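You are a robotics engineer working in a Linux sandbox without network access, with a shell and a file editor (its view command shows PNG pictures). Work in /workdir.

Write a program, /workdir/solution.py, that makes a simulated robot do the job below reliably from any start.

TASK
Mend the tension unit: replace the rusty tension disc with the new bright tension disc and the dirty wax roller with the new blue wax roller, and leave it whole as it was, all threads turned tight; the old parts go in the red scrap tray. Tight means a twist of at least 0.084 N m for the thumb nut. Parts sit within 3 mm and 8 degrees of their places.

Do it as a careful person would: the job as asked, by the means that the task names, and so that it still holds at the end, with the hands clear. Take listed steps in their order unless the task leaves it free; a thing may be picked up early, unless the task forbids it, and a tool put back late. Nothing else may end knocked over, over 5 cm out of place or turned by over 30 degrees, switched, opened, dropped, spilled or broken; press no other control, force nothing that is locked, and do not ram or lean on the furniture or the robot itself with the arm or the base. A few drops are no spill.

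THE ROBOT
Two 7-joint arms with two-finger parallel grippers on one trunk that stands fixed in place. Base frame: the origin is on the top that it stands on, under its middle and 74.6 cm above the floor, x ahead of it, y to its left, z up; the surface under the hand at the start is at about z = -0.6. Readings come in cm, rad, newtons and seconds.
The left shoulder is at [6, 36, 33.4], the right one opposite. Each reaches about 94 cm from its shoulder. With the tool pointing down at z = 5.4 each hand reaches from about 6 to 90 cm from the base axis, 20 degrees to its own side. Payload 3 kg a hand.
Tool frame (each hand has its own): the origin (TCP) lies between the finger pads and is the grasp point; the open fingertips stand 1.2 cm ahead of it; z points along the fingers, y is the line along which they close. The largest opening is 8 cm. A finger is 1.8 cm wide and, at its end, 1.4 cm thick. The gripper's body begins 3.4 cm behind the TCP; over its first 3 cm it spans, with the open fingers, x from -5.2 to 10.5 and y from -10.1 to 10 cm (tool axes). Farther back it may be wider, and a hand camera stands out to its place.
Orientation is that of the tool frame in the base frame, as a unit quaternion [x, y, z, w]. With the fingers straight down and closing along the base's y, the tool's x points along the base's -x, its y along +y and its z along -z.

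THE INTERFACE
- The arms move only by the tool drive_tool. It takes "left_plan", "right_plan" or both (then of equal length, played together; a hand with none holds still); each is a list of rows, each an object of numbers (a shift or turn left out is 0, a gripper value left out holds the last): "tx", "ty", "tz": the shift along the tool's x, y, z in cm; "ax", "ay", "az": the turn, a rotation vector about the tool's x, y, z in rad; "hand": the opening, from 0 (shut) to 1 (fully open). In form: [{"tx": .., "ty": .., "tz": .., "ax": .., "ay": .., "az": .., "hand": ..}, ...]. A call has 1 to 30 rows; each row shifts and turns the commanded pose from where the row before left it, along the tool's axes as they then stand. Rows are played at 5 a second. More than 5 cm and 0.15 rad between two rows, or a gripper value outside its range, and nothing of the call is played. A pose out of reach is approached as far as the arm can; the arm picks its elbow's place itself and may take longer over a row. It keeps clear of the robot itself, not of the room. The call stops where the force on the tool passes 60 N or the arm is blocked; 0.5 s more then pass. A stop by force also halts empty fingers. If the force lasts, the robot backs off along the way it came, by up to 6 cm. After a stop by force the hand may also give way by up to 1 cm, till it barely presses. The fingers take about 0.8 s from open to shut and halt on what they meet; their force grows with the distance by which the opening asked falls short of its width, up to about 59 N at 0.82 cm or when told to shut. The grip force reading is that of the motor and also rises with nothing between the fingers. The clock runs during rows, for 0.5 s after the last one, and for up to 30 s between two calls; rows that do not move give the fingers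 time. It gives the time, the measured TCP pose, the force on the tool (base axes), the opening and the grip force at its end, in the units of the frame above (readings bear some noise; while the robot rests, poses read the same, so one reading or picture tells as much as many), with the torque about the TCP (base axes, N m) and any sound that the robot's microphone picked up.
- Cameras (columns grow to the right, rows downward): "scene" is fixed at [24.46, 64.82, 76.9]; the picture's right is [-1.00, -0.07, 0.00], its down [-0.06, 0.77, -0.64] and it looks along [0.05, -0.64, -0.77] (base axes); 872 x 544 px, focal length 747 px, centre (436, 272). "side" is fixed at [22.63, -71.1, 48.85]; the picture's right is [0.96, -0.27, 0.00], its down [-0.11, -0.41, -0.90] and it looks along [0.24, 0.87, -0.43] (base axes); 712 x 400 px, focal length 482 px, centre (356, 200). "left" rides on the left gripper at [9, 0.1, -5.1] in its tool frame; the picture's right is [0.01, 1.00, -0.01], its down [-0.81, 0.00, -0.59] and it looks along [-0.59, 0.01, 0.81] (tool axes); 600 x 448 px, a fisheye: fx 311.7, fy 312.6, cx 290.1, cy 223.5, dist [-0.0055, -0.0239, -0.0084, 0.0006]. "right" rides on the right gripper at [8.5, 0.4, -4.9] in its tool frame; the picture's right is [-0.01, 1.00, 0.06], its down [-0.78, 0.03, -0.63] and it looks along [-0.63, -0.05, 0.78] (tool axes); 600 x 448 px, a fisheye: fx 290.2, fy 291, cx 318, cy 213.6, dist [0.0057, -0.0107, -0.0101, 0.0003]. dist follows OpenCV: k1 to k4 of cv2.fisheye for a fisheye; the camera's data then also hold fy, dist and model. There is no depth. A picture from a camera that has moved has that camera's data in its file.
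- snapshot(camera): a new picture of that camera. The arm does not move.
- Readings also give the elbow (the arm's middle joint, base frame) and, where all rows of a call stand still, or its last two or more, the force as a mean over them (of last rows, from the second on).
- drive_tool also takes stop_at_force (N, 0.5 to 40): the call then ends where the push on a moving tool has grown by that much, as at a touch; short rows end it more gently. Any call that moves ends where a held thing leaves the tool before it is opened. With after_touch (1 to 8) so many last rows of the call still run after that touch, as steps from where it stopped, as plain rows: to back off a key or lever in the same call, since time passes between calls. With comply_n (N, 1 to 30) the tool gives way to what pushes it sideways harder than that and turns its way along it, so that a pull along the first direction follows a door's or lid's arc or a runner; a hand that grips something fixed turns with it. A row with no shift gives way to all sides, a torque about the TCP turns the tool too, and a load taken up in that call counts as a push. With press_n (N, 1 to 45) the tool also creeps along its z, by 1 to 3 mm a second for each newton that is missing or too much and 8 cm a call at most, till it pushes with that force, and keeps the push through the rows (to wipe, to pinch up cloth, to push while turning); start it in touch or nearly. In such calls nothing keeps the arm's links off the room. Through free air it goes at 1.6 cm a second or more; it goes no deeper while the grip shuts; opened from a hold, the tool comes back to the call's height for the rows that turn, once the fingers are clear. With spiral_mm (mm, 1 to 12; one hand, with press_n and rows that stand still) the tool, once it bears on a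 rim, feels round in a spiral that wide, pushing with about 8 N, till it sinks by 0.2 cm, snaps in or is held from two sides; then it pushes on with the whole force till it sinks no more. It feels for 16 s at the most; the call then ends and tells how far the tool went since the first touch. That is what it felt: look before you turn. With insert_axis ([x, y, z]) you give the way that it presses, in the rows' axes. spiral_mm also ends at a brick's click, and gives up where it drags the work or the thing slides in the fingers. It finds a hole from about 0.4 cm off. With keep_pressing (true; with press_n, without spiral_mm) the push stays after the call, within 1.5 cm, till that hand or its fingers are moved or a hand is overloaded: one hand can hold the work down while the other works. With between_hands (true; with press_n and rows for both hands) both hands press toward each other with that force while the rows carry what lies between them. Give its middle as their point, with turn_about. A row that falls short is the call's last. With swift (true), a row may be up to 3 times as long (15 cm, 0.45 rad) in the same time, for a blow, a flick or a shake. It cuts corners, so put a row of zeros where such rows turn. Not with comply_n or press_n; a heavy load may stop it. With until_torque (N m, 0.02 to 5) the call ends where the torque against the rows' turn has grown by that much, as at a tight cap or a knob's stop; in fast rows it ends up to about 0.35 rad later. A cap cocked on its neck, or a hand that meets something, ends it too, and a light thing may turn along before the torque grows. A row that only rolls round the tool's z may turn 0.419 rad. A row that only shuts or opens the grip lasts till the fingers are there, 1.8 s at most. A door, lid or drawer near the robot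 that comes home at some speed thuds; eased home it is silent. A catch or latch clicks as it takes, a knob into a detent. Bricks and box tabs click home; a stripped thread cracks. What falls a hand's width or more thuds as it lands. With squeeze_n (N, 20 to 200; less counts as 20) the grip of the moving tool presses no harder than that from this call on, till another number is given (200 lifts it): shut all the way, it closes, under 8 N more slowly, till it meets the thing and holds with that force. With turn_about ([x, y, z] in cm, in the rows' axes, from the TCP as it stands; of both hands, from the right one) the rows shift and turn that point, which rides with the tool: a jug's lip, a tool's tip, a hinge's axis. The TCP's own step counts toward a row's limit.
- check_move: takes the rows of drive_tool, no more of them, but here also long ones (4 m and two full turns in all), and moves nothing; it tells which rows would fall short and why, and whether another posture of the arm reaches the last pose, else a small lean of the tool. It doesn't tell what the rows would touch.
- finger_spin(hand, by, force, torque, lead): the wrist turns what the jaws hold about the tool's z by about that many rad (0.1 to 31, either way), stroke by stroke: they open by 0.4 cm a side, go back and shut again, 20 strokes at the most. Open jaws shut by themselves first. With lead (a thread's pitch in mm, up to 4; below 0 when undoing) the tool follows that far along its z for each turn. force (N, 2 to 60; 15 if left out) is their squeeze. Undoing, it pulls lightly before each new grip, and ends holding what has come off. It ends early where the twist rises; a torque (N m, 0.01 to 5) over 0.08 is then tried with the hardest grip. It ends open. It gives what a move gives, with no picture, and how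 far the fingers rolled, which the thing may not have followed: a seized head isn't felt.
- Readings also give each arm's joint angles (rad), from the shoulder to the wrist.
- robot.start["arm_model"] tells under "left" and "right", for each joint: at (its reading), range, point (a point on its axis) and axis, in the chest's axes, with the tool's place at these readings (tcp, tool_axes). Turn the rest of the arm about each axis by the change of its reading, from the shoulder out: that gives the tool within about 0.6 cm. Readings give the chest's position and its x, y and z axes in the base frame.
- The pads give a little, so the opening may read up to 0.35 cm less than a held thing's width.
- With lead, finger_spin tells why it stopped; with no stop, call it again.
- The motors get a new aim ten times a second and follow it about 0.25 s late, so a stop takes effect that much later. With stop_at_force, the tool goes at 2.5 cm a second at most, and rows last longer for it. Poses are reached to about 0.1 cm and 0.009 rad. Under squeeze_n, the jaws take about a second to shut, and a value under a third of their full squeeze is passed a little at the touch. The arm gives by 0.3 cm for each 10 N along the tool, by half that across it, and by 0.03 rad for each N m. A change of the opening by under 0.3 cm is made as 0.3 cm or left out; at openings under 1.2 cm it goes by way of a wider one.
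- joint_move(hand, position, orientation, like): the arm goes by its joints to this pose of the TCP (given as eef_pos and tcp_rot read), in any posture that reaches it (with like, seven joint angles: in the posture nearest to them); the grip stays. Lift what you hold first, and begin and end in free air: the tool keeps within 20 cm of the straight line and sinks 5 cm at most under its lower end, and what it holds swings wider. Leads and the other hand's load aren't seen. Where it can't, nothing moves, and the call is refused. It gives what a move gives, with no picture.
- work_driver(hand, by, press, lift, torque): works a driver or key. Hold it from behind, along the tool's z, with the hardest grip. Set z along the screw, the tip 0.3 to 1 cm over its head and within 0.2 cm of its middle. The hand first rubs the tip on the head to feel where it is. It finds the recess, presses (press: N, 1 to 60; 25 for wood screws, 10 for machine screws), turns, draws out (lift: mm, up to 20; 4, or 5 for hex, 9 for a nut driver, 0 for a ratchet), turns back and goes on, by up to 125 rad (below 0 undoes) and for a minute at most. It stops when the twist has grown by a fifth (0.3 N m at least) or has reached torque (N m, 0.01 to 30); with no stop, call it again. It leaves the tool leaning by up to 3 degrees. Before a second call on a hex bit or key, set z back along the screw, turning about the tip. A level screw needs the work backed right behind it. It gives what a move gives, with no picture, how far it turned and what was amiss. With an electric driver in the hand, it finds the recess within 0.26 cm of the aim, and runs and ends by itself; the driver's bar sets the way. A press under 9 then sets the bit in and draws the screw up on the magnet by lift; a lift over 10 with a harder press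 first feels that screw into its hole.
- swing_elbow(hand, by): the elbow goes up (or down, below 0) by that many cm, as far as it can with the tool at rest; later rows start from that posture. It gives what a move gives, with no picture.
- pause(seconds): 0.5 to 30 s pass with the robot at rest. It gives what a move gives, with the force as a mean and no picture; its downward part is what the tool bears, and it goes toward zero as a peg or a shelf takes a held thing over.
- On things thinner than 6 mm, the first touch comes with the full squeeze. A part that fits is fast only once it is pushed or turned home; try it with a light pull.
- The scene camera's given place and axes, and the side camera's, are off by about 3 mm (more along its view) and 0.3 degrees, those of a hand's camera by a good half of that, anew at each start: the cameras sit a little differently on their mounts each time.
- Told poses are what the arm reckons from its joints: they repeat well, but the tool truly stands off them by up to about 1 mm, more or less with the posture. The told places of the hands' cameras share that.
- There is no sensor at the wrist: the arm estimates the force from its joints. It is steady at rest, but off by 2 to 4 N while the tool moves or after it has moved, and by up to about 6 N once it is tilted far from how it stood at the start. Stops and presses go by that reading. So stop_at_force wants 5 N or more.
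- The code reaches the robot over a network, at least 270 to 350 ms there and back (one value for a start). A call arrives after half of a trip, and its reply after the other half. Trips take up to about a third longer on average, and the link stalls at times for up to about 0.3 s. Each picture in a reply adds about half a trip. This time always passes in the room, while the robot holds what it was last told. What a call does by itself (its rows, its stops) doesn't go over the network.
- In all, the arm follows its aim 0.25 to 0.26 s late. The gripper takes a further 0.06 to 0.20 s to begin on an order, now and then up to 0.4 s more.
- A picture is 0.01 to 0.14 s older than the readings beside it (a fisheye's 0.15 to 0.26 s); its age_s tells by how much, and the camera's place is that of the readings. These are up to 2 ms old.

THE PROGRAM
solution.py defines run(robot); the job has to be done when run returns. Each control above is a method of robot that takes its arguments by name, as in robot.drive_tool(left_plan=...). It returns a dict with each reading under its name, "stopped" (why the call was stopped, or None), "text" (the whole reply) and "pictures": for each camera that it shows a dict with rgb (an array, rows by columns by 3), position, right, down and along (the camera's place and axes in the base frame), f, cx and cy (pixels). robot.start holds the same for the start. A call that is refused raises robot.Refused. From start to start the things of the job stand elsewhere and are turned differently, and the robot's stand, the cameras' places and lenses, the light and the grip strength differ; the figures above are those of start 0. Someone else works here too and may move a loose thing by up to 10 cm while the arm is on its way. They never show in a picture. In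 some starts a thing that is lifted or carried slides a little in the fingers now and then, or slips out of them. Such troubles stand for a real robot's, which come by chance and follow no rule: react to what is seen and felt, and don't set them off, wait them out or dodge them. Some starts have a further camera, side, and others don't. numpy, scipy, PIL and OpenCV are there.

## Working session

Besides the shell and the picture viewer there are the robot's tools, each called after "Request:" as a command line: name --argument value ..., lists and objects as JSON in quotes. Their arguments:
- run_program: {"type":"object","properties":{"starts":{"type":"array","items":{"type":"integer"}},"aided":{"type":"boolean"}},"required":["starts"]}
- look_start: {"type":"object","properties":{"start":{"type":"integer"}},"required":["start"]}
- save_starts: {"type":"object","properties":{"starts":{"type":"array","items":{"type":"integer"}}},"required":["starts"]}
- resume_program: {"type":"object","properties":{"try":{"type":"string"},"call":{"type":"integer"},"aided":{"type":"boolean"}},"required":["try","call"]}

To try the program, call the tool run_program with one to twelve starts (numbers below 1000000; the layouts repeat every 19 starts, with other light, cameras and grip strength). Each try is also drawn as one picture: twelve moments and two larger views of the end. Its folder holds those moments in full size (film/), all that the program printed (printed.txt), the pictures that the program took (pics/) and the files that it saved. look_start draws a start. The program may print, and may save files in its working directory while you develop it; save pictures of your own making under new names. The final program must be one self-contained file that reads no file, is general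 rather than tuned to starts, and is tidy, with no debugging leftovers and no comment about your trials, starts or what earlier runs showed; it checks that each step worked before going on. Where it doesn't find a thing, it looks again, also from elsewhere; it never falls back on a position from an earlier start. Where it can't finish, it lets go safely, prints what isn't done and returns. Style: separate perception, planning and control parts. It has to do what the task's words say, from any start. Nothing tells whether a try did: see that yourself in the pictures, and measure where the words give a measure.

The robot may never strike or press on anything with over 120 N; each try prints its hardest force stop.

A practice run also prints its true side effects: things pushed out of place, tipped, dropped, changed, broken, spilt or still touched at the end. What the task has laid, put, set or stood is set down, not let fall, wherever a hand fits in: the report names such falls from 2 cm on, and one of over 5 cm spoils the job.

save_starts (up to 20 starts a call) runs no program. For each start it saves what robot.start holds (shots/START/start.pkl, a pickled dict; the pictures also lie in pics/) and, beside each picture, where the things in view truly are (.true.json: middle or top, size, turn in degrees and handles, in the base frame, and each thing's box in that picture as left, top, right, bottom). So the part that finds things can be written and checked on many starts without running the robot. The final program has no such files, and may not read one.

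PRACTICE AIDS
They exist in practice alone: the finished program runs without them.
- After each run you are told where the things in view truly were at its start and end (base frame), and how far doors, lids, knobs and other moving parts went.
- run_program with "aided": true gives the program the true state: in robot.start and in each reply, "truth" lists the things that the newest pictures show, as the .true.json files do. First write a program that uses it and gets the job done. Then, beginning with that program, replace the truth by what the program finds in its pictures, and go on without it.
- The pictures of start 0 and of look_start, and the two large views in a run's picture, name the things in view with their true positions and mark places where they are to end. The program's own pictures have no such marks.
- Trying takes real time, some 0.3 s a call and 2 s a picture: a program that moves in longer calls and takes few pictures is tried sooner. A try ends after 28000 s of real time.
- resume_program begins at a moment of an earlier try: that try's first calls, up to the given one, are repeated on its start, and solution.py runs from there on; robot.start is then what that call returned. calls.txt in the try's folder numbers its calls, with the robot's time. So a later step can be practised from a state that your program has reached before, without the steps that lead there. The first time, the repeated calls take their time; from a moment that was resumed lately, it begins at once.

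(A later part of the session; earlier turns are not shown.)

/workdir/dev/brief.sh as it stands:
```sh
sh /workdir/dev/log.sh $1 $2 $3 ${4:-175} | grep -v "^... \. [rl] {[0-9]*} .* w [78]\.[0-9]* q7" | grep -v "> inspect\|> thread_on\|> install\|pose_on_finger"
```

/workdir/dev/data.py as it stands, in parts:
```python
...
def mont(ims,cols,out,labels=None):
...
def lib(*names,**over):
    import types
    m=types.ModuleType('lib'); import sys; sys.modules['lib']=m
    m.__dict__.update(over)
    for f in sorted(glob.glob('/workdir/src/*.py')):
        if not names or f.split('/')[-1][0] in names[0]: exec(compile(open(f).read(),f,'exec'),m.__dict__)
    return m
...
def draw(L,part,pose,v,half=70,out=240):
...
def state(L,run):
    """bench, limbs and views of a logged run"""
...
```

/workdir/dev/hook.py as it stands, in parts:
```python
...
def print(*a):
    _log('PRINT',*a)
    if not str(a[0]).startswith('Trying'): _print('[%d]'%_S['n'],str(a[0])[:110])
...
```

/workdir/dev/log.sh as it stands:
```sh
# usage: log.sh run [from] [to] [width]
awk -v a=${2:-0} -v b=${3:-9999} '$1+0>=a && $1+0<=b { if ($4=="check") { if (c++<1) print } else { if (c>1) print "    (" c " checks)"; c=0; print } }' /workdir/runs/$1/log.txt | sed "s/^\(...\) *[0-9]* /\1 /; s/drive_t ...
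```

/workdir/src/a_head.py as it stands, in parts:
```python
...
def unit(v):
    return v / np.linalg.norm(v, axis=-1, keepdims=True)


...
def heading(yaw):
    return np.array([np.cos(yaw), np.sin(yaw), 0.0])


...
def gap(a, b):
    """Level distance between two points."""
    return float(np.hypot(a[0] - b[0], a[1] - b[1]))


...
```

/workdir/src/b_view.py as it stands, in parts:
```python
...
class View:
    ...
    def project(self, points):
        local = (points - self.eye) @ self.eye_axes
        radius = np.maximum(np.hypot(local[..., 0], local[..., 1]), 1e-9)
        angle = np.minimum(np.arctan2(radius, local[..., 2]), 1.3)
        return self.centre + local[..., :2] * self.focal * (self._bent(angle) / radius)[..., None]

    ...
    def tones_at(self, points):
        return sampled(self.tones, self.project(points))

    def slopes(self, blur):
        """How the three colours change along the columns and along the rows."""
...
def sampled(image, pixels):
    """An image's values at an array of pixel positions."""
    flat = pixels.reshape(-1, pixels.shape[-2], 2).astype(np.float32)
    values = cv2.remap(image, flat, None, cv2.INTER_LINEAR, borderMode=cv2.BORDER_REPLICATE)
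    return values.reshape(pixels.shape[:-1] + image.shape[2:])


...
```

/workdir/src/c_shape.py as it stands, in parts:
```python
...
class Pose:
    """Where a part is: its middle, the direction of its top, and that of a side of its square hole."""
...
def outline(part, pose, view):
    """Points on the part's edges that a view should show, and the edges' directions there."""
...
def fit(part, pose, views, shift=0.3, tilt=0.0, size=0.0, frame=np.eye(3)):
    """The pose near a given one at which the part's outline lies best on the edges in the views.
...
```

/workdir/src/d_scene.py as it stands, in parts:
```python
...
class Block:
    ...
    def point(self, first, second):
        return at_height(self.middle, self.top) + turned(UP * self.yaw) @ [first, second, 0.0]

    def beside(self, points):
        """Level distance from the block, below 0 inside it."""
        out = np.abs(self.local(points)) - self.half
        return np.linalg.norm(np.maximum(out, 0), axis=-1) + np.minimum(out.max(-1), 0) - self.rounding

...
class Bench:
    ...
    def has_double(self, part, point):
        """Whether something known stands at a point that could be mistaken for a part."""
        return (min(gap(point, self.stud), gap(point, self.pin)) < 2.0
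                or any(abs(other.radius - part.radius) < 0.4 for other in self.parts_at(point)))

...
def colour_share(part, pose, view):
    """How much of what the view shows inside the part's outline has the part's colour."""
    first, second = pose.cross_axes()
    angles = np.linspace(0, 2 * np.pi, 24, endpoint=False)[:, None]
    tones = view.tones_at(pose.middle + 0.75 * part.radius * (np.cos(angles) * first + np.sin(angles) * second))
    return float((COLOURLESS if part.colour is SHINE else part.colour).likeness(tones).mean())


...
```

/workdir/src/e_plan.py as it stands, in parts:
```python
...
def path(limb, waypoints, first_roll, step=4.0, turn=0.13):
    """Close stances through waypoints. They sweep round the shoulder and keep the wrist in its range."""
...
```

```bash
cd /workdir && sh dev/brief.sh 037_start50 160 202 200; echo; sh dev/brief.sh 037_start53 66 130 190
```

```text
160 . r {16 saf: 10} [20.14 -2.98 4.54] F [3.0 -0.9 -1.8] Tz -0.05 w 4.12 q7 0.923 
162 . r {7 saf: 6.0} [20.24 -2.87 2.53] F [0.1 1.5 -0.4] Tz -0.02 w 4.12 q7 1.101 
163 . r {6 saf: 6.0} [20.23 -2.69 1.73] F [-1.1 1.8 -2.6] Tz 0.07 w 4.12 q7 1.175 
163 = reach_for P([20.29 -2.7 0.64] ax[-0.05 -0.07 1. ] q0.71 e33) TRUE [20.3 -2.8 0.5] t0 y-91.0 @163
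163 > take right weight
164 . r {3 squeeze_n: 30} [20.22 -2.7 1.77] F [-1.1 1.8 -2.3] Tz 0.05 w 2.67 q7 1.175 
165 . r {7} [20.19 -2.82 12.47] F [2.1 0.1 -0.9] Tz -0.04 w 1.68 q7 -0.089 row 7: the held thing left the tool {heard: thud}
166 PRINT Trying again: the weight slipped out of the fingers.
169 = pose_at weight P([18.67 -1.43 -0.34] ax[ 0.78 -0.62 0.03] q0.77 e29) TRUE [18.8 -1.7 0.9] t90 y-128.0 @169
172 = pose_at weight P([18.69 -1.46 -0.24] ax[ 0.78 -0.62 0.04] q0.63 e22) TRUE [18.8 -1.7 0.9] t90 y-128.0 @172
172 = inspect (P([18.69 -1.46 0.93] ax[ 0.78 -0.62 0.04] q0.63 e22),(V169,V172)) TRUE [18.8 -1.7 0.9] t90 y-128.0 @172
173 > reach_for right weight S([18.91 -1.6 2.1 ] yaw2.47 z[-0.18 0.11])
174 . r {16} [19.4 -1.94 12.44] F [0.4 0.7 -0.2] Tz -0.04 w 6.55 q7 -1.874 
175 . r {16 saf: 10} [19.4 -1.99 4.94] F [2.1 2.4 0.0] Tz 0.08 w 4.09 q7 -1.922 
177 . r {8 saf: 6.0} [18.94 -1.79 2.68] F [0.7 1.3 -0.2] Tz 0.09 w 4.09 q7 -1.911 
178 . r {5 saf: 6.0} [18.87 -1.7 2.16] F [-0.9 1.3 -0.6] Tz 0.1 w 4.09 q7 -1.911 
178 = reach_for P([18.62 -1.62 0.98] ax[ 0.79 -0.61 -0.09] q0.53 e19) TRUE [18.8 -1.7 0.9] t90 y-128.0 @178
178 > take right weight
179 . r {3 squeeze_n: 30} [18.87 -1.71 2.15] F [-0.8 0.7 -0.5] Tz -0.03 w 2.58 q7 -1.922 
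180 . r {7} [19.09 -1.88 12.47] F [2.6 1.5 -2.1] Tz -0.03 w 2.58 q7 -1.862 
181 = in_hand weight was [0.01 0. 1.21] now P([ 0.01 -0.03 1.32] ax[ 0.97 -0.01 -0.23] q0.65 e27) TRUE [ 0.11 -0.13 1.26] t90
182 . r {2} [19.1 -1.86 12.47] F [2.6 1.6 -1.8] Tz -0.01 w 2.58 q7 -1.862 
183 . r {2} [19.1 -1.86 12.47] F [2.8 1.5 -2.1] Tz -0.02 w 2.58 q7 -1.862 
183 > lay_aside right
184 = in_hand weight was [ 0.01 -0.03 1.32] now P([ 0.01 -0.03 1.32] ax[ 0.97 -0.01 -0.23] q0.65 e27) TRUE [ 0.12 -0.13 1.35] t90
186 . r {21} [46.74 7.04 12.47] F [-0.1 0.1 -1.7] Tz -0.18 w 2.58 q7 -0.108 
187 = in_hand weight was [ 0.01 -0.03 1.32] now P([ 0.01 -0.03 1.31] ax[ 0.96 -0. -0.28] q0.72 e31) TRUE [ 0.09 -0.07 1.28] t147
187 PRINT Trying again: the spot for the weight is taken.
188 = in_hand weight was [ 0.01 -0.03 1.31] now P([ 0.01 -0.03 1.31] ax[ 0.96 -0. -0.28] q0.73 e32) TRUE [ 0.08 -0.08 1.29] t147
189 . r {2} [46.73 7.05 12.48] F [-0.2 -0.1 -1.6] Tz -0.19 w 2.58 q7 -0.11 
190 . r {2} [46.73 7.05 12.48] F [0.0 0.2 -1.6] Tz -0.2 w 2.58 q7 -0.11 
190 > lay_aside right
191 = in_hand weight was [ 0.01 -0.03 1.31] now P([ 0.01 -0.03 1.31] ax[ 0.96 -0. -0.28] q0.73 e32) TRUE [ 0.09 -0.08 1.28] t147
193 . r {16} [17.61 1.24 12.64] F [0.7 1.6 -2.7] Tz -0.17 w 2.58 q7 0.08 
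194 = in_hand weight was [ 0.01 -0.03 1.31] now P([ 0.01 -0.03 1.31] ax[ 0.96 0. -0.28] q0.75 e33) TRUE [ 0.03 -0.02 1.31] t147
194 PRINT Trying again: the spot for the weight is taken.
195 = in_hand weight was [ 0.01 -0.03 1.31] now P([ 0.01 -0.03 1.31] ax[ 0.96 0. -0.28] q0.74 e33) TRUE [ 0.03 -0.02 1.31] t147
196 . r {2} [17.62 1.25 12.63] F [0.7 1.5 -2.7] Tz -0.19 w 2.58 q7 0.08 
197 . r {2} [17.62 1.25 12.63] F [0.6 1.4 -2.8] Tz -0.18 w 2.58 q7 0.08 
197 > lay_aside right
198 = in_hand weight was [ 0.01 -0.03 1.31] now P([ 0.01 -0.03 1.31] ax[ 0.96 0. -0.28] q0.73 e32) TRUE [ 0.03 -0.02 1.31] t147
200 . r {9} [25.27 14.34 12.41] F [-0.4 1.4 0.0] Tz -0.06 w 2.58 q7 0.035 
201 = in_hand weight was [ 0.01 -0.03 1.31] now P([ 0.01 -0.03 1.31] ax[ 0.96 0. -0.28] q0.74 e33) TRUE [ 0.09 -0.04 1.36] t147
201 PRINT Trying again: the spot for the weight is taken.
202 = in_hand weight was [ 0.01 -0.03 1.31] now P([ 0.01 -0.03 1.32] ax[ 0.96 0. -0.28] q0.74 e32) TRUE [ 0.09 -0.05 1.37] t147

 66 . r {8} [28.03 17.18 11.67] F [0.3 1.0 -0.9] Tz 0.1 w 2.65 q7 0.138 {head pan tilt: [0.257 1.127]}
 67 . r {2} [28.03 17.21 12.85] F [1.1 -0.8 -1.1] Tz 0.1 w 2.65 q7 0.124 {head pan tilt: [0.257 1.127]}
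 67 > lay_aside right
 68 = in_hand weight was [0.01 0. 1.19] now P([ 0.01 -0.07 1.15] ax[ 0.02 -0. -1. ] q0.65 e34) TRUE [ 0. -0.01 1.26] t0
 70 . r {11} [18.08 -0.76 12.77] F [0.2 -1.2 0.3] Tz 0.05 w 0.0 q7 0.36 row 11: the held thing left the tool {head pan tilt: [0.257 1.127] heard: thud}
 71 PRINT Trying again: the weight slipped out of the fingers.
 71 > remove weight
 74 = pose_at weight P([26.65 -8.37 0.7 ] ax[-0.36 -0.93 0.02] q0.75 e28) TRUE [26.3 -8.2 1.2] t90 y159.0 @74
 80 = pose_at weight P([26.47 -8.15 1.05] ax[0.36 0.93 0.02] q0.66 e29) TRUE [26.3 -8.2 1.2] t90 y159.0 @80
 80 = inspect (P([26.47 -8.15 1.28] ax[0.36 0.93 0.02] q0.66 e29),(V77,V80)) TRUE [26.3 -8.2 1.2] t90 y159.0 @80
 81 > reach_for right weight S([26.75 -7.46 2.22] yaw1.21 z[-0.24 -0.58])
 82 . r {10} [27.46 -5.89 12.81] F [1.6 -1.2 -1.1] Tz -0.25 w 3.5 q7 -0.009 {head pan tilt: [0.257 1.127]}
 83 . r {17 saf: 10} [27.47 -5.84 5.9] F [1.6 -0.7 -0.8] Tz -0.17 w 3.5 q7 0.075 row 16: touch {head pan tilt: [0.257 1.127]}
 84 PRINT Trying again: something is in the way to the weight.
 84 > remove weight
 87 = pose_at weight P([26.49 -8.13 0.67] ax[0.37 0.93 0.03] q0.64 e22) TRUE [26.3 -8.2 1.2] t90 y159.0 @87
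 90 = pose_at weight P([26.45 -8.19 1.1 ] ax[0.35 0.94 0.01] q0.66 e29) TRUE [26.3 -8.2 1.2] t90 y159.0 @90
 90 = inspect (P([26.45 -8.19 1.27] ax[0.35 0.94 0.01] q0.66 e29),(V87,V90)) TRUE [26.3 -8.2 1.2] t90 y159.0 @90
 91 > reach_for right weight S([26.64 -7.68 2.34] yaw1.21 z[-0.16 -0.42])
 92 . r {8} [27.16 -6.54 12.9] F [1.1 0.8 0.3] Tz -0.04 w 3.49 q7 -0.077 {head pan tilt: [0.257 1.127]}
 93 . r {17 saf: 10} [26.99 -6.46 4.87] F [0.1 -0.4 -0.8] Tz 0.02 w 3.49 q7 0.096 {head pan tilt: [0.257 1.127]}
 95 . r {8 saf: 6.0} [26.96 -6.71 4.29] F [0.9 -0.7 -0.1] Tz 0.05 w 3.49 q7 0.106 row 4: touch {head pan tilt: [0.257 1.127]}
 96 PRINT Trying again: the fingers dont get round the weight.
 96 > remove weight
 99 = pose_at weight P([26.51 -8.14 0.8 ] ax[0.37 0.93 0.04] q0.63 e22) TRUE [26.3 -8.2 1.2] t90 y159.0 @99
102 = pose_at weight P([26.48 -8.17 1.06] ax[0.36 0.93 0.03] q0.64 e28) TRUE [26.3 -8.2 1.2] t90 y159.0 @102
102 = inspect (P([26.48 -8.17 1.29] ax[0.36 0.93 0.03] q0.64 e28),(V99,V102)) TRUE [26.3 -8.2 1.2] t90 y159.0 @102
103 > reach_for right weight S([26.77 -7.49 2.24] yaw1.21 z[-0.24 -0.57])
104 . r {10} [27.44 -5.89 12.81] F [1.1 -1.4 -1.9] Tz -0.14 w 3.51 q7 -0.005 {head pan tilt: [0.257 1.127]}
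105 . r {17 saf: 10} [27.45 -5.85 5.81] F [1.9 -0.3 0.8] Tz -0.13 w 3.51 q7 0.091 row 16: touch {head pan tilt: [0.257 1.127]}
106 PRINT Trying again: something is in the way to the weight.
106 > remove weight
109 = pose_at weight P([26.5 -8.11 0.69] ax[0.38 0.93 0.03] q0.66 e23) TRUE [26.3 -8.2 1.2] t90 y159.0 @109
112 = pose_at weight P([26.48 -8.15 1.08] ax[0.37 0.93 0.03] q0.65 e28) TRUE [26.3 -8.2 1.2] t90 y159.0 @112
112 = inspect (P([26.48 -8.15 1.29] ax[0.37 0.93 0.03] q0.65 e28),(V109,V112)) TRUE [26.3 -8.2 1.2] t90 y159.0 @112
113 > reach_for right weight S([26.77 -7.47 2.23] yaw1.20 z[-0.24 -0.56])
114 . r {10} [27.5 -5.94 12.81] F [3.2 -0.8 -0.6] Tz -0.33 w 3.49 q7 0.012 {head pan tilt: [0.257 1.127]}
115 . r {17 saf: 10} [27.5 -5.91 5.87] F [1.1 0.4 -0.6] Tz -0.12 w 3.49 q7 0.105 row 16: touch {head pan tilt: [0.257 1.127]}
116 PRINT Trying again: something is in the way to the weight.
116 > remove weight
119 = pose_at weight P([26.48 -8.18 0.77] ax[-0.36 -0.93 0.03] q0.66 e23) TRUE [26.3 -8.2 1.2] t90 y159.0 @119
122 = pose_at weight P([26.44 -8.19 1.16] ax[-0.36 -0.93 0. ] q0.64 e28) TRUE [26.3 -8.2 1.2] t90 y159.0 @122
122 = inspect (P([26.44 -8.19 1.26] ax[-0.36 -0.93 0. ] q0.64 e28),(V119,V122)) TRUE [26.3 -8.2 1.2] t90 y159.0 @122
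123 > reach_for right weight S([26.43 -8.22 2.46] yaw1.20 z[0.01 0.02])
124 . r {4} [26.45 -8.36 12.77] F [-0.7 0.5 0.9] Tz 0.06 w 3.49 q7 -0.471 {head pan tilt: [0.257 1.127]}
125 . r {16 saf: 10} [26.37 -8.25 5.3] F [-0.6 0.0 0.8] Tz 0.11 w 3.49 q7 0.138 {head pan tilt: [0.257 1.127]}
127 . r {8 saf: 6.0} [26.42 -8.25 4.07] F [0.8 -1.2 0.2] Tz 0.04 w 3.49 q7 0.229 row 7: the force on the tool passed its limit at 60 N (the readings are from after the stop) {head pan tilt: 
128 PRINT Trying again: the fingers dont get round the weight.
128 > remove weight
```

```bash
cd /workdir && grep -E "pose_at|inspect|likely|PRINT" runs/037_start51/log.txt | awk '$1>335' | cut -c1-170 | head -24; echo; for a in "47 168 182" "50 108 122" "52 172 186" "52 300 376"; do set -- $a; echo == $1; grep -E "= inspect |PRINT|reach_for" runs/037_start$1/log.txt | awk -v a=$2 -v b=$3 '$1>=a && $1<=b' | cut -c1-170; done
```

```text
346   973   > inspect_post retaining cap
352   979   = inspect_post  P([38.51  9.72  6.49] ax[ 0.07 -0.    1.  ] q0.77 e28) TRUE [38.5, 9.7, 6.5] t0 y-95.0 @352
355   984  > inspect rusty tension disc [ 38.11 -12.82   0.56]
358   986   = pose_at rusty tension disc P([ 32.96 -20.22  -0.08] ax[-0.35 -0.83 -0.44] q0.23 e3) TRUE [38.1, -12.9, 0.5] t0 y-137.0 @358
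358   986   = pose_at rusty tension disc P([ 39.63 -21.9    0.18] ax[-0.18 -0.97 -0.19] q0.21 e1) TRUE [38.1, -12.9, 0.5] t0 y-137.0 @358
358   986   = pose_at rusty tension disc P([ 41.61 -11.04   0.8 ] ax[ 0.79  0.54 -0.3 ] q0.19 e-1) TRUE [38.1, -12.9, 0.5] t0 y-137.0 @358
358   986   = pose_at rusty tension disc P([35.22 -9.75  0.84] ax[ 0.09  0.01 -1.  ] q0.19 e-1) TRUE [38.1, -12.9, 0.5] t0 y-137.0 @358
358   986  > inspect rusty tension disc [ 38.11 -12.82   0.56]
361   998   = pose_at rusty tension disc P([ 32.97 -20.13  -0.13] ax[-0.44 -0.73 -0.53] q0.23 e3) TRUE [38.1, -12.9, 0.5] t0 y-137.0 @361
361   998   = pose_at rusty tension disc P([ 39.58 -21.09   0.78] ax[ 0.44 -0.85 -0.28] q0.23 e3) TRUE [38.1, -12.9, 0.5] t0 y-137.0 @361
361   998   = pose_at rusty tension disc P([ 41.57 -11.35   1.38] ax[ 0.91  0.31 -0.27] q0.23 e3) TRUE [38.1, -12.9, 0.5] t0 y-137.0 @361
361   998   = pose_at rusty tension disc P([34.87 -9.12  0.5 ] ax[-0.67  0.71  0.2 ] q0.21 e1) TRUE [38.1, -12.9, 0.5] t0 y-137.0 @361
371  1027  = likely_places rusty tension disc ([ 39.06 -11.88   0.53],[39.46 19.45  3.35],[34.49 -9.51  0.53]) TRUE [38.1, -12.9, 0.5] t0 y-137.0 @371
371  1027  > inspect rusty tension disc [ 39.06 -11.88   0.53]
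374  1032   = pose_at rusty tension disc P([ 32.88 -20.43  -0.42] ax[-0.32 -0.88 -0.36] q0.23 e3) TRUE [38.1, -12.9, 0.5] t0 y-137.0 @374
374  1032   = pose_at rusty tension disc P([ 39.54 -20.72   1.45] ax[ 0.44 -0.88 -0.19] q0.26 e6) TRUE [38.1, -12.9, 0.5] t0 y-137.0 @374
374  1032   = pose_at rusty tension disc P([35.38 -9.77  0.86] ax[-0.46  0.76 -0.46] q0.21 e1) TRUE [38.1, -12.9, 0.5] t0 y-137.0 @374
374  1032   = pose_at rusty tension disc P([ 41.87 -11.23   1.35] ax[ 0.94 -0.07 -0.34] q0.20 e0) TRUE [38.1, -12.9, 0.5] t0 y-137.0 @374
374  1032  > inspect rusty tension disc [34.49 -9.51  0.53]
377  1045   = pose_at rusty tension disc P([ 32.74 -19.5    0.79] ax[-0.61 -0.27 -0.75] q0.25 e5) TRUE [38.1, -12.9, 0.5] t0 y-137.0 @377
377  1045   = pose_at rusty tension disc P([ 39.56 -22.19   1.72] ax[-0.15 -0.88  0.45] q0.33 e11) TRUE [38.1, -12.9, 0.5] t0 y-137.0 @377
377  1045   = pose_at rusty tension disc P([ 41.26 -11.04   1.22] ax[ 0.92 -0.02 -0.39] q0.21 e1) TRUE [38.1, -12.9, 0.5] t0 y-137.0 @377
377  1045   = pose_at rusty tension disc P([35.26 -8.83  0.16] ax[ 0.47  0.86 -0.17] q0.21 e1) TRUE [38.1, -12.9, 0.5] t0 y-137.0 @377
377  1045  > inspect rusty tension disc [ 32.47 -19.8    0.53]

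== 47
171   504   = inspect  (P([24.06  1.56  0.71] ax[0. 0. 1.] q0.78 e39),(V168,V171)) TRUE [24.0, 1.4, 0.6] t0 y-104.0 @171
172   504   > reach_for right tension weight S([24.06  1.56  1.91] yaw0.79 z[-0. -0.])
175   512 PRINT Trying again: the tension weight is not to be seen where it was.
== 50
111   420   = inspect  (P([51.95 15.1   0.01] ax[-0.  0.  1.] q0.65 e75),(V108,V111)) TRUE [52.0, 15.1, 0.0] t0 y-156.0 @111
112   420   > reach_for right bright tension disc S([51.95 15.1   0.89] yaw0.52 z[ 0. -0.])
115   431 PRINT Trying again: the bright tension disc is not to be seen where it was.
== 52
175   566   = inspect  (P([22.33  1.46  1.03] ax[-0.06 -0.08  1.  ] q0.81 e37),(V172,V175)) TRUE [22.2, 1.4, 0.9] t0 y-75.0 @175
176   566   > reach_for right tension weight S([22.26  1.37  2.23] yaw1.05 z[0.06 0.08])
179   573 PRINT Trying again: the tension weight is not to be seen where it was.
== 52
308  1011   = inspect  (P([34.92 25.96  3.58] ax[-0.98 -0.07  0.18] q0.68 e52),(V305,V308)) TRUE [40.0, 35.8, 0.6] t0 y52.0 @308
309  1011   > reach_for right blue wax roller S([35.01 26.03  4.25] yaw0.08 z[-0.14 -0.1 ])
312  1020 PRINT Trying again: the blue wax roller is not to be seen where it was.
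322  1041   = inspect  (P([39.94 35.91  0.68] ax[0. 0. 1.] q0.73 e49),(V319,V322)) TRUE [40.0, 35.8, 0.6] t0 y52.0 @322
323  1041   > reach_for left blue wax roller S([39.94 35.91  1.37] yaw-0.00 z[-0. -0.])
328  1054   = reach_for  P([39.94 35.9   0.68] ax[ 0. -0.  1.] q0.68 e46) TRUE [40.0, 35.8, 0.6] t0 y52.0 @328
352  1100   = inspect  (P([32.23  6.1   4.81] ax[-0.82 -0.06  0.57] q0.64 e48),(V349,V352)) TRUE [44.1, 9.1, 0.6] t0 y22.0 @352
353  1100   > reach_for right blue wax roller S([31.76  6.11  5.3 ] yaw0.31 z[ 0.69 -0.01])
356  1113 PRINT Trying again: the blue wax roller is not to be seen where it was.
365  1127   = inspect  (P([34.34  3.28  4.26] ax[ 0.06 -0.99  0.12] q0.59 e43),(V362,V365)) TRUE [44.1, 9.1, 0.6] t0 y22.0 @365
366  1127   > reach_for right blue wax roller S([34.38  3.05  4.91] yaw1.62 z[-0.06  0.34])
369  1136 PRINT Trying again: the blue wax roller is not to be seen where it was.
```

```bash
cd /workdir && cat > dev/show.py <<'E'
"""show.py run:n run:n ... -> v/t.png"""
import sys; sys.path.insert(0,'/workdir/dev')
from data import *
L=lib(); ims=[];labs=[]; S={}
for a in sys.argv[2:]:
    r,n=a.split(':'); S.setdefault(r,state(L,r)); ims.append(S[r][2][int(n)].rgb.astype(np.uint8)); labs.append(a)
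mont(ims,int(sys.argv[1]),'/workdir/v/t.png',labs)
E
grep -E "^(17[2-9]|18[0-4]) " runs/037_start47/log.txt | grep -E "pose_at|inspect" | cut -c1-150;  grep -E "^(11[2-9]|12[0-4]) " runs/037_start50/log.txt | grep -E "pose_at|inspect" | cut -c1-150; grep -E "^(179|18[0-9]) " runs/037_start52/log.txt | grep -E "pose_at|inspect" | cut -c1-150;  grep -E "^(30[0-9]|34[5-9]|35[0-2]) " runs/037_start52/log.txt | grep -E "pose_at|inspect" | cut -c1-150; python dev/show.py 3 037_start51:358 037_start52:305 037_start52:308 037_start52:349 037_start52:352 037_start49:91
```

```text
175   512   > inspect tension weight [24.06  1.56  0.71]
178   516    = pose_at tension weight P([24.75 -4.9  -0.42] ax[-0.14  0.17  0.98] q0.85 e39) TRUE [24.6, -4.6, 0.6] t0 y-103.0 @178
178   516    = pose_at tension weight P([41.19  0.86 -0.31] ax[-0.24 -0.52  0.82] q0.42 e13) TRUE [24.6, -4.6, 0.6] t0 y-103.0 @178
184   523    = pose_at tension weight P([24.64 -4.42  0.43] ax[-0.05 -0.06  1.  ] q0.79 e40) TRUE [24.6, -4.6, 0.6] t0 y-103.0 @184
184   523   = inspect  (P([24.64 -4.42  0.81] ax[-0.05 -0.06  1.  ] q0.79 e40),(V181,V184)) TRUE [24.6, -4.6, 0.6] t0 y-103.0 @184
115   431   > inspect bright tension disc [51.95 15.1   0.01]
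118   437    = pose_at bright tension disc P([51.78  9.27  0.21] ax[ 0.02 -0.05  1.  ] q0.76 e97) TRUE [51.8, 9.2, 0.0] t0 y-158.0 @118
118   437    = pose_at bright tension disc P([40.31  8.93  0.39] ax[ 0.67  0.12 -0.73] q0.28 e6) TRUE [51.8, 9.2, 0.0] t0 y-158.0 @118
118   437    = pose_at bright tension disc P([44.46 -1.25  0.28] ax[-0.1  -0.08  0.99] q0.11 e5) TRUE [51.8, 9.2, 0.0] t0 y-158.0 @118
118   437    = pose_at bright tension disc P([42.84 24.3   1.14] ax[-0.8 -0.   0.6] q0.43 e19) TRUE [51.8, 9.2, 0.0] t0 y-158.0 @118
124   453    = pose_at bright tension disc P([51.78  9.17  0.09] ax[-0.01  0.01  1.  ] q0.67 e78) TRUE [51.8, 9.2, 0.0] t0 y-158.0 @124
124   453   = inspect  (P([51.78  9.17  0.01] ax[-0.  0.  1.] q0.67 e78),(V121,V124)) TRUE [51.8, 9.2, 0.0] t0 y-158.0 @124
179   573   > inspect tension weight [22.33  1.46  1.03]
182   577    = pose_at tension weight P([27.04  8.11  0.76] ax[-0.01 -0.01  1.  ] q0.90 e42) TRUE [27.0, 8.1, 0.9] t0 y-77.0 @182
182   577    = pose_at tension weight P([34.2  11.52  4.39] ax[0.55 0.68 0.49] q0.49 e9) TRUE [27.0, 8.1, 0.9] t0 y-77.0 @182
182   577    = pose_at tension weight P([ 36.26 -13.92   1.05] ax[-0.17  0.87  0.46] q0.47 e20) TRUE [27.0, 8.1, 0.9] t0 y-77.0 @182
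188   585    = pose_at tension weight P([27.04  8.1   0.82] ax[-0.04 -0.01  1.  ] q0.77 e38) TRUE [27.0, 8.1, 0.9] t0 y-77.0 @188
188   585   = inspect  (P([27.04  8.1   0.91] ax[-0. -0.  1.] q0.77 e38),(V185,V188)) TRUE [27.0, 8.1, 0.9] t0 y-77.0 @188
301   994    = pose_at blue wax roller P([39.93 35.95  0.63] ax[ 0.02 -0.    1.  ] q0.77 e47) TRUE [40.0, 35.8, 0.6] t0 y52.0 @301
301   994    = pose_at blue wax roller P([34.92 25.96  3.58] ax[-0.98 -0.07  0.18] q0.68 e52) TRUE [40.0, 35.8, 0.6] t0 y52.0 @301
301   994    = pose_at blue wax roller P([30.07 27.29  3.94] ax[-0.87 -0.06  0.49] q0.49 e31) TRUE [40.0, 35.8, 0.6] t0 y52.0 @301
301   994    = pose_at blue wax roller P([30.22 22.21  3.59] ax[-0.88 -0.05  0.48] q0.53 e27) TRUE [40.0, 35.8, 0.6] t0 y52.0 @301
308  1011    = pose_at blue wax roller P([34.63 25.71  2.7 ] ax[0.79 0.05 0.61] q0.15 e8) TRUE [40.0, 35.8, 0.6] t0 y52.0 @308
308  1011   = inspect  (P([34.92 25.96  3.58] ax[-0.98 -0.07  0.18] q0.68 e52),(V305,V308)) TRUE [40.0, 35.8, 0.6] t0 y52.0 @308
346  1090    = pose_at blue wax roller P([44.08  9.16  0.64] ax[-0.02 -0.04  1.  ] q0.77 e43) TRUE [44.1, 9.1, 0.6] t0 y22.0 @346
346  1090    = pose_at blue wax roller P([28.14 13.48  0.87] ax[-0.6  -0.22  0.77] q0.22 e2) TRUE [44.1, 9.1, 0.6] t0 y22.0 @346
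346  1090    = pose_at blue wax roller P([35.65 12.94  3.91] ax[-0.98  0.11  0.16] q0.25 e5) TRUE [44.1, 9.1, 0.6] t0 y22.0 @346
346  1090    = pose_at blue wax roller P([32.23  6.1   4.81] ax[-0.82 -0.06  0.57] q0.64 e48) TRUE [44.1, 9.1, 0.6] t0 y22.0 @346
352  1100    = pose_at blue wax roller P([32.19  6.06  5.36] ax[0.08 0.61 0.79] q0.00 e-0) TRUE [44.1, 9.1, 0.6] t0 y22.0 @352
352  1100   = inspect  (P([32.23  6.1   4.81] ax[-0.82 -0.06  0.57] q0.64 e48),(V349,V352)) TRUE [44.1, 9.1, 0.6] t0 y22.0 @352
```

View /workdir/v/t.png

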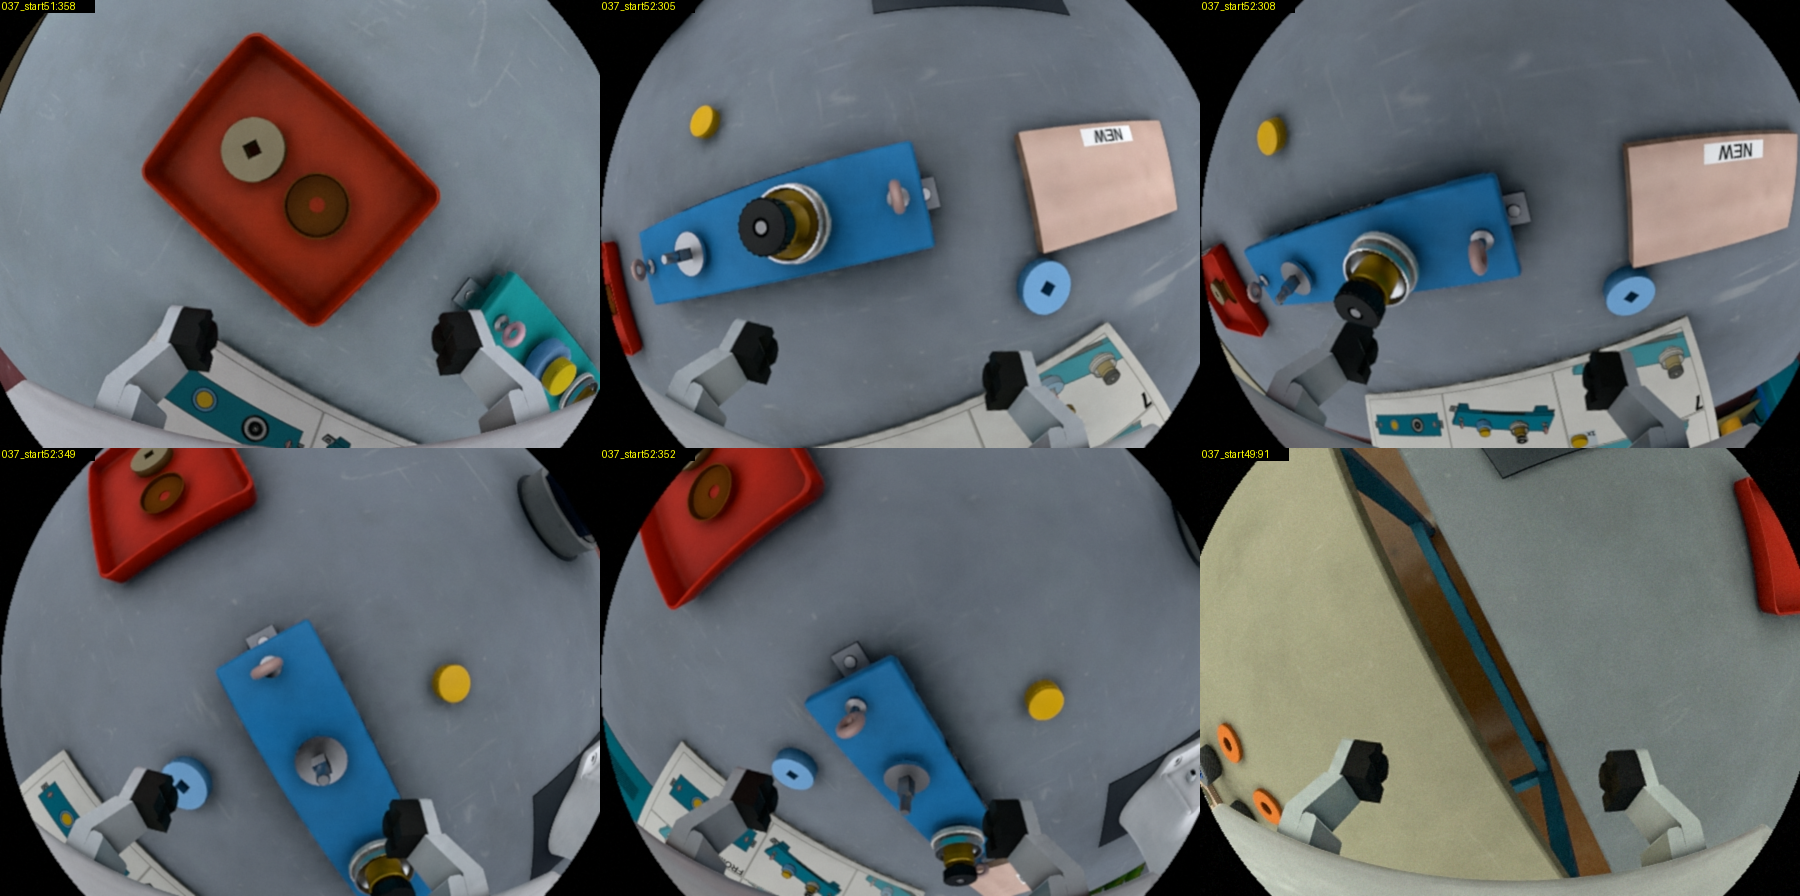

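```bash
cd /workdir && cat > /tmp/t.py <<'E'
import sys,re; sys.path.insert(0,'/workdir/dev')
from data import *
L=lib(); np.set_printoptions(precision=2,suppress=True,linewidth=200)
ring=lambda c,r:c+r*np.array([L.heading(a) for a in np.linspace(0,6.28,30)])
for run in sorted(glob.glob('/workdir/runs/03[267]*')):
    run=run.split('/')[-1]; b,limbs,V=state(L,run)
    ms=[re.search(r'^ *(\d+).*= pose_at rusty.* TRUE \[(.*?)\] t(\d+) \S+ @(\d+)',l) for l in open('/workdir/runs/%s/log.txt'%run)]
    ms=[m for m in ms if m and m[1]==m[4] and b.tray.beside(np.array(eval(m[2])))<0]
    if not ms: continue
    m=ms[0]; v=V[int(m[1])]; c=np.array(eval(m[2]))
    out=[np.median(v.tones_at(ring(c,1.4)),0),np.median(v.tones_at(ring(c,3.2)),0)]
    pl=[]
    for r in V.rec[1],V.rec[3]:
        v=V[r['n']]; G=np.array([b.plate.point(a,s) for a in np.linspace(-12,12,30) for s in (-2.5,2.5)]); pl.append(np.median(v.tones_at(G),0))
    print(run,'disc',out[0],'tray',out[1],'plate L',pl[0],'R',pl[1])
E
python /tmp/t.py
```

```text
032_start23 disc [ 0.6  -2.23 -0.85] tray [ 1.23 -0.27 -0.44] plate L [-1.07  0.22  0.13] R [-1.32  0.24  0.09]
032_start34 disc [ 0.65 -1.15 -1.08] tray [ 1.36  0.2  -0.65] plate L [-1.61  0.19 -0.02] R [-1.44  0.18 -0.06]
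032_start39 disc [ 0.73 -2.07 -0.84] tray [ 1.52 -0.14 -0.42] plate L [-1.2   0.28  0.09] R [-1.5   0.37  0.09]
032_start42 disc [ 0.69 -1.55 -0.93] tray [ 1.38  0.03 -0.53] plate L [-2.42  0.08 -0.07] R [-2.02 -0.02 -0.09]
036_start21 disc [ 0.82 -1.94 -0.98] tray [ 1.65  0.   -0.53] plate L [-1.25 -0.08  0.06] R [-1.6  -0.12  0.02]
036_start29 disc [ 0.69 -2.12 -1.07] tray [ 1.49 -0.16 -0.57] plate L [-0.86 -0.   -0.17] R [-1.03 -0.   -0.18]
036_start41 disc [ 0.69 -2.07 -1.15] tray [ 1.32 -0.15 -0.67] plate L [-2.29 -0.22 -0.07] R [-1.83 -0.14 -0.08]
036_start43 disc [ 0.68 -1.23 -0.97] tray [ 1.27 -0.06 -0.61] plate L [-0.91  0.08  0.02] R [-1.04  0.02 -0.04]
036_start44 disc [ 0.73 -1.94 -1.1 ] tray [ 1.44 -0.5  -0.69] plate L [-1.03  0.26 -0.02] R [-1.37  0.34  0.02]
036_start46 disc [ 0.75 -1.87 -0.95] tray [ 1.52 -0.36 -0.61] plate L [-1.93 -0.04 -0.08] R [-2.38 -0.02 -0.12]
036_start48 disc [ 0.64 -1.89 -1.12] tray [ 1.35 -0.67 -0.64] plate L [-0.89 -0.18 -0.34] R [-1.02 -0.17 -0.35]
037_start30 disc [ 0.68 -1.61 -0.92] tray [ 1.35 -0.34 -0.41] plate L [-0.87 -0.04 -0.02] R [-0.88  0.02 -0.01]
037_start45 disc [ 0.77 -1.97 -1.05] tray [ 1.64  0.12 -0.62] plate L [-1.41 -0.16 -0.34] R [-2.54 -0.29 -0.42]
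037_start47 disc [ 0.58 -2.08 -1.13] tray [ 1.19 -0.32 -0.72] plate L [-1.37 -0.07 -0.38] R [-1.44 -0.05 -0.41]
037_start48 disc [ 0.63 -2.04 -1.08] tray [ 1.36 -0.69 -0.62] plate L [-0.89 -0.18 -0.33] R [-1.01 -0.17 -0.35]
037_start49 disc [ 0.64 -1.84 -1.01] tray [ 1.26 -0.29 -0.56] plate L [-1.39  0.15  0.11] R [-1.72  0.18  0.09]
037_start51 disc [ 0.65 -1.17 -1.15] tray [ 1.17 -0.59 -0.74] plate L [-1.26 -0.04 -0.21] R [-1.15 -0.03 -0.24]
037_start52 disc [ 0.74 -1.77 -1.09] tray [ 1.48 -0.44 -0.66] plate L [-0.73  0.27 -0.17] R [-0.92  0.29 -0.19]
037_start54 disc [ 0.61 -1.59 -1.13] tray [ 1.39 -0.42 -0.74] plate L [-1.46 -0.26 -0.29] R [-1.6  -0.23 -0.35]
```

```bash
cd /workdir && cat > /tmp/t.py <<'E'
import sys,re; sys.path.insert(0,'/workdir/dev')
from data import *
L=lib(); np.set_printoptions(precision=2,suppress=True,linewidth=200)
ring=lambda c,r:c+r*np.array([L.heading(a) for a in np.linspace(0,6.28,30)])
parts={p.name:p for p in vars(L).values() if isinstance(p,L.Part)}
def noise(part,pose,v):
    P,D=L.outline(part,pose,v)
    if len(P)<20: return np.nan
    px=v.project(P); n=L.unit(v.project(P+1e-3*D)-px)[:,::-1]*[1,-1]
    line=px[:,None]+np.arange(-5,5.1,.5)[:,None]*n[:,None]
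    bc,br=(L.sampled(s,line) for s in v.slopes(0.7))
    return np.median(np.linalg.norm(bc*n[:,1,None,None]-br*n[:,0,None,None],axis=-1))
arr=lambda s:np.array(s.replace(',',' ').split(),float)
T={};F=[]
for run in sorted(glob.glob('/workdir/runs/03[267]*')):
    run=run.split('/')[-1]; b,limbs,V=state(L,run); seen=set()
    for l in open('/workdir/runs/%s/log.txt'%run):
        m=re.search(r'^ *(\d+).*= pose_at (.*) P\(\[(.*?)\] ax\[(.*?)\] q(\S+) e(\S+)\) TRUE \[(.*?)\] t(\d+) \S+ @(\d+)',l)
        if not m or m[1]!=m[9]: continue
        part=parts[m[2]]; p=L.Pose(arr(m[3]),L.unit(arr(m[4])),scale=b.scale); c=arr(m[7]); 
        if L.gap(p.middle,c)<1:
            if (m[2],m[7]) in seen: continue
            seen.add((m[2],m[7])); v=V[int(m[1])]
            T.setdefault(m[2],[]).append([*np.median(v.tones_at(ring(p.middle+[0,0,part.height/2],part.radius*.65)),0),noise(part,p,v),float(m[5])])
        elif float(m[5])>0.45 and L.gap(p.middle,c)>3: F.append((run,m[1],m[2][:6],m[5],m[6],round(float(noise(part,p,V[int(m[1])])),3),b.has_double(part,p.middle)))
for k,v in T.items(): print(k,len(v)); print(np.nanpercentile(v,[0,5,50,95,100],axis=0).T.round(3).tolist())
F=[f for f in F if not f[-1]]
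for f in sorted(F,key=lambda f:-float(f[3]))[:25]: print(f)
E
python /tmp/t.py
```

```text
bright tension disc 50
[[-0.027, 0.028, 0.043, 0.063, 0.077], [-0.087, -0.064, -0.042, -0.015, -0.004], [-0.204, 0.018, 0.505, 0.709, 0.768], [0.091, 0.119, 0.148, 0.173, 0.189], [0.47, 0.564, 0.64, 0.735, 0.81]]
tension weight 31
[[0.233, 0.244, 0.265, 0.35, 0.366], [-2.289, -1.913, -1.252, -1.021, -0.871], [-0.406, -0.302, -0.138, 0.097, 0.099], [0.076, 0.079, 0.099, 0.144, 0.291], [0.75, 0.8, 0.87, 0.895, 0.9]]
thumb nut 34
[[-0.072, -0.059, -0.01, 0.021, 0.03], [-0.073, -0.05, 0.026, 0.052, 0.065], [-1.459, -1.427, -1.184, -1.012, -0.89], [0.063, 0.065, 0.081, 0.133, 0.161], [0.6, 0.823, 0.85, 0.88, 0.89]]
retaining cap 20
[[0.184, 0.201, 0.275, 0.353, 0.354], [-3.145, -2.619, -1.816, -1.551, -1.478], [-0.016, 0.023, 0.118, 0.262, 0.263], [0.053, 0.055, 0.066, 0.087, 0.104], [0.92, 0.92, 0.93, 0.94, 0.94]]
blue wax roller 34
[[-0.395, -0.382, -0.294, -0.247, -0.234], [0.089, 0.103, 0.154, 0.207, 0.214], [0.067, 0.149, 0.282, 0.476, 0.538], [0.038, 0.04, 0.053, 0.08, 0.088], [0.53, 0.703, 0.775, 0.81, 0.81]]
rusty tension disc 20
[[0.58, 0.6, 0.683, 0.771, 0.822], [-2.219, -2.116, -1.913, -1.217, -1.126], [-1.148, -1.145, -1.049, -0.851, -0.814], [0.052, 0.055, 0.068, 0.113, 0.118], [0.61, 0.62, 0.655, 0.68, 0.68]]
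dirty wax roller 18
[[0.119, 0.131, 0.148, 0.202, 0.205], [-0.385, -0.377, -0.322, -0.255, -0.253], [-0.254, -0.232, -0.152, 0.061, 0.074], [0.047, 0.048, 0.06, 0.093, 0.095], [0.72, 0.754, 0.81, 0.831, 0.84]]
('032_start39', '118', 'bright', '0.90', '55', 0.062, False)
('032_start39', '108', 'bright', '0.89', '55', 0.058, False)
('036_start29', '136', 'bright', '0.87', '33', 0.087, False)
('032_start40', '108', 'bright', '0.78', '47', 0.071, False)
('032_start23', '135', 'bright', '0.73', '44', 0.22, False)
('036_start47', '154', 'bright', '0.72', '38', 0.081, False)
('037_start52', '112', 'bright', '0.72', '42', 0.065, False)
('032_start41', '180', 'bright', '0.71', '39', 0.079, False)
('036_start47', '112', 'bright', '0.71', '41', 0.048, False)
('032_start29', '130', 'bright', '0.70', '36', 0.049, False)
('037_start48', '113', 'bright', '0.70', '41', 0.09, False)
('037_start47', '135', 'bright', '0.69', '27', 0.082, False)
('037_start52', '301', 'blue w', '0.68', '52', 0.089, False)
('037_start52', '315', 'blue w', '0.68', '52', 0.058, False)
('032_start43', '112', 'bright', '0.67', '39', 0.055, False)
('036_start21', '108', 'bright', '0.67', '25', 0.046, False)
('036_start45', '108', 'bright', '0.67', '39', 0.1, False)
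('032_start21', '108', 'bright', '0.66', '25', 0.064, False)
('032_start23', '108', 'bright', '0.66', '37', 0.095, False)
('036_start43', '107', 'bright', '0.66', '37', 0.055, False)
('032_start39', '108', 'bright', '0.65', '24', 0.056, False)
('036_start43', '173', 'thumb ', '0.64', '20', 0.092, False)
('037_start49', '100', 'tensio', '0.64', '21', 0.11, False)
('037_start49', '100', 'tensio', '0.64', '21', 0.105, False)
('037_start52', '346', 'blue w', '0.64', '48', 0.037, False)
```

```bash
cd /workdir && cat > /tmp/t2.py <<'E'
import sys,re; sys.path.insert(0,'/workdir/dev')
from data import *
L=lib(); np.set_printoptions(precision=2,suppress=True,linewidth=200)
parts={p.name:p for p in vars(L).values() if isinstance(p,L.Part)}
arr=lambda s:np.array(s.replace(',',' ').split(),float)
ims=[];labs=[]
for run,n,q in [('037_start52',301,'0.68'),('037_start52',346,'0.64'),('037_start52',315,'0.68'),('032_start39',118,'0.90'),('036_start29',136,'0.87'),('032_start40',108,'0.78'),('032_start23',135,'0.73'),('037_start52',112,'0.72'),('037_start48',113,'0.70'),('036_start43',173,'0.64')]:
    b,limbs,V=state(L,run)
    for l in open('/workdir/runs/%s/log.txt'%run):
        m=re.search(r'^ *(\d+).*= pose_at (.*) P\(\[(.*?)\] ax\[(.*?)\] q(\S+) e(\S+)\)',l)
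        if m and int(m[1])==n and m[5]==q:
            part=parts[m[2]]; p=L.Pose(arr(m[3]),L.unit(arr(m[4])),scale=b.scale)
            r=L.fit(part,p,[V[n]],0.03); print(run,n,p.middle,p.axis,r.score,r.evidence,L.colour_share(part,p,V[n]))
            ims.append(draw(L,part,p,V[n],60,300)); labs.append('%s %d'%(run,n)); break
mont(ims,5,'v/t.png',labs)
E
python /tmp/t2.py
```

```text
037_start52 301 [34.92 25.96  3.58] [-0.98 -0.07  0.18] 0.6002035737037659 34.0173037648201 1.0
037_start52 346 [32.23  6.1   4.81] [-0.82 -0.06  0.57] 0.561104953289032 30.69392102956772 1.0
037_start52 315 [34.92 16.26  5.72] [0.99 0.07 0.13] 0.6080191135406494 34.6816246509552 1.0
032_start39 118 [55.35 41.4   1.7 ] [-0.84 -0.08 -0.54] 0.8966385126113892 55.03444249629975 1.0
036_start29 136 [44.24 28.11 -0.71] [-0.86 -0.15 -0.48] 0.8675099611282349 32.70798809528351 1.0
032_start40 108 [41.74 30.54  1.53] [-0.94  0.03  0.34] 0.6643158793449402 25.07305748462677 1.0
032_start23 135 [ 29.98 -13.05   0.19] [-0.86  0.23 -0.45] 0.7249428629875183 43.570257627964025 1.0
037_start52 112 [27.31 45.14  2.36] [-1.   -0.07 -0.05] 0.7344103455543518 43.2872379899025 1.0
037_start48 113 [31.14 37.38  1.03] [-0.87 -0.08  0.49] 0.5630757808685303 19.606092166900634 0.8775705695152283
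036_start43 173 [30.62  7.64  2.9 ] [0.92 0.02 0.4 ] 0.6277404427528381 17.9650985956192 1.0
```

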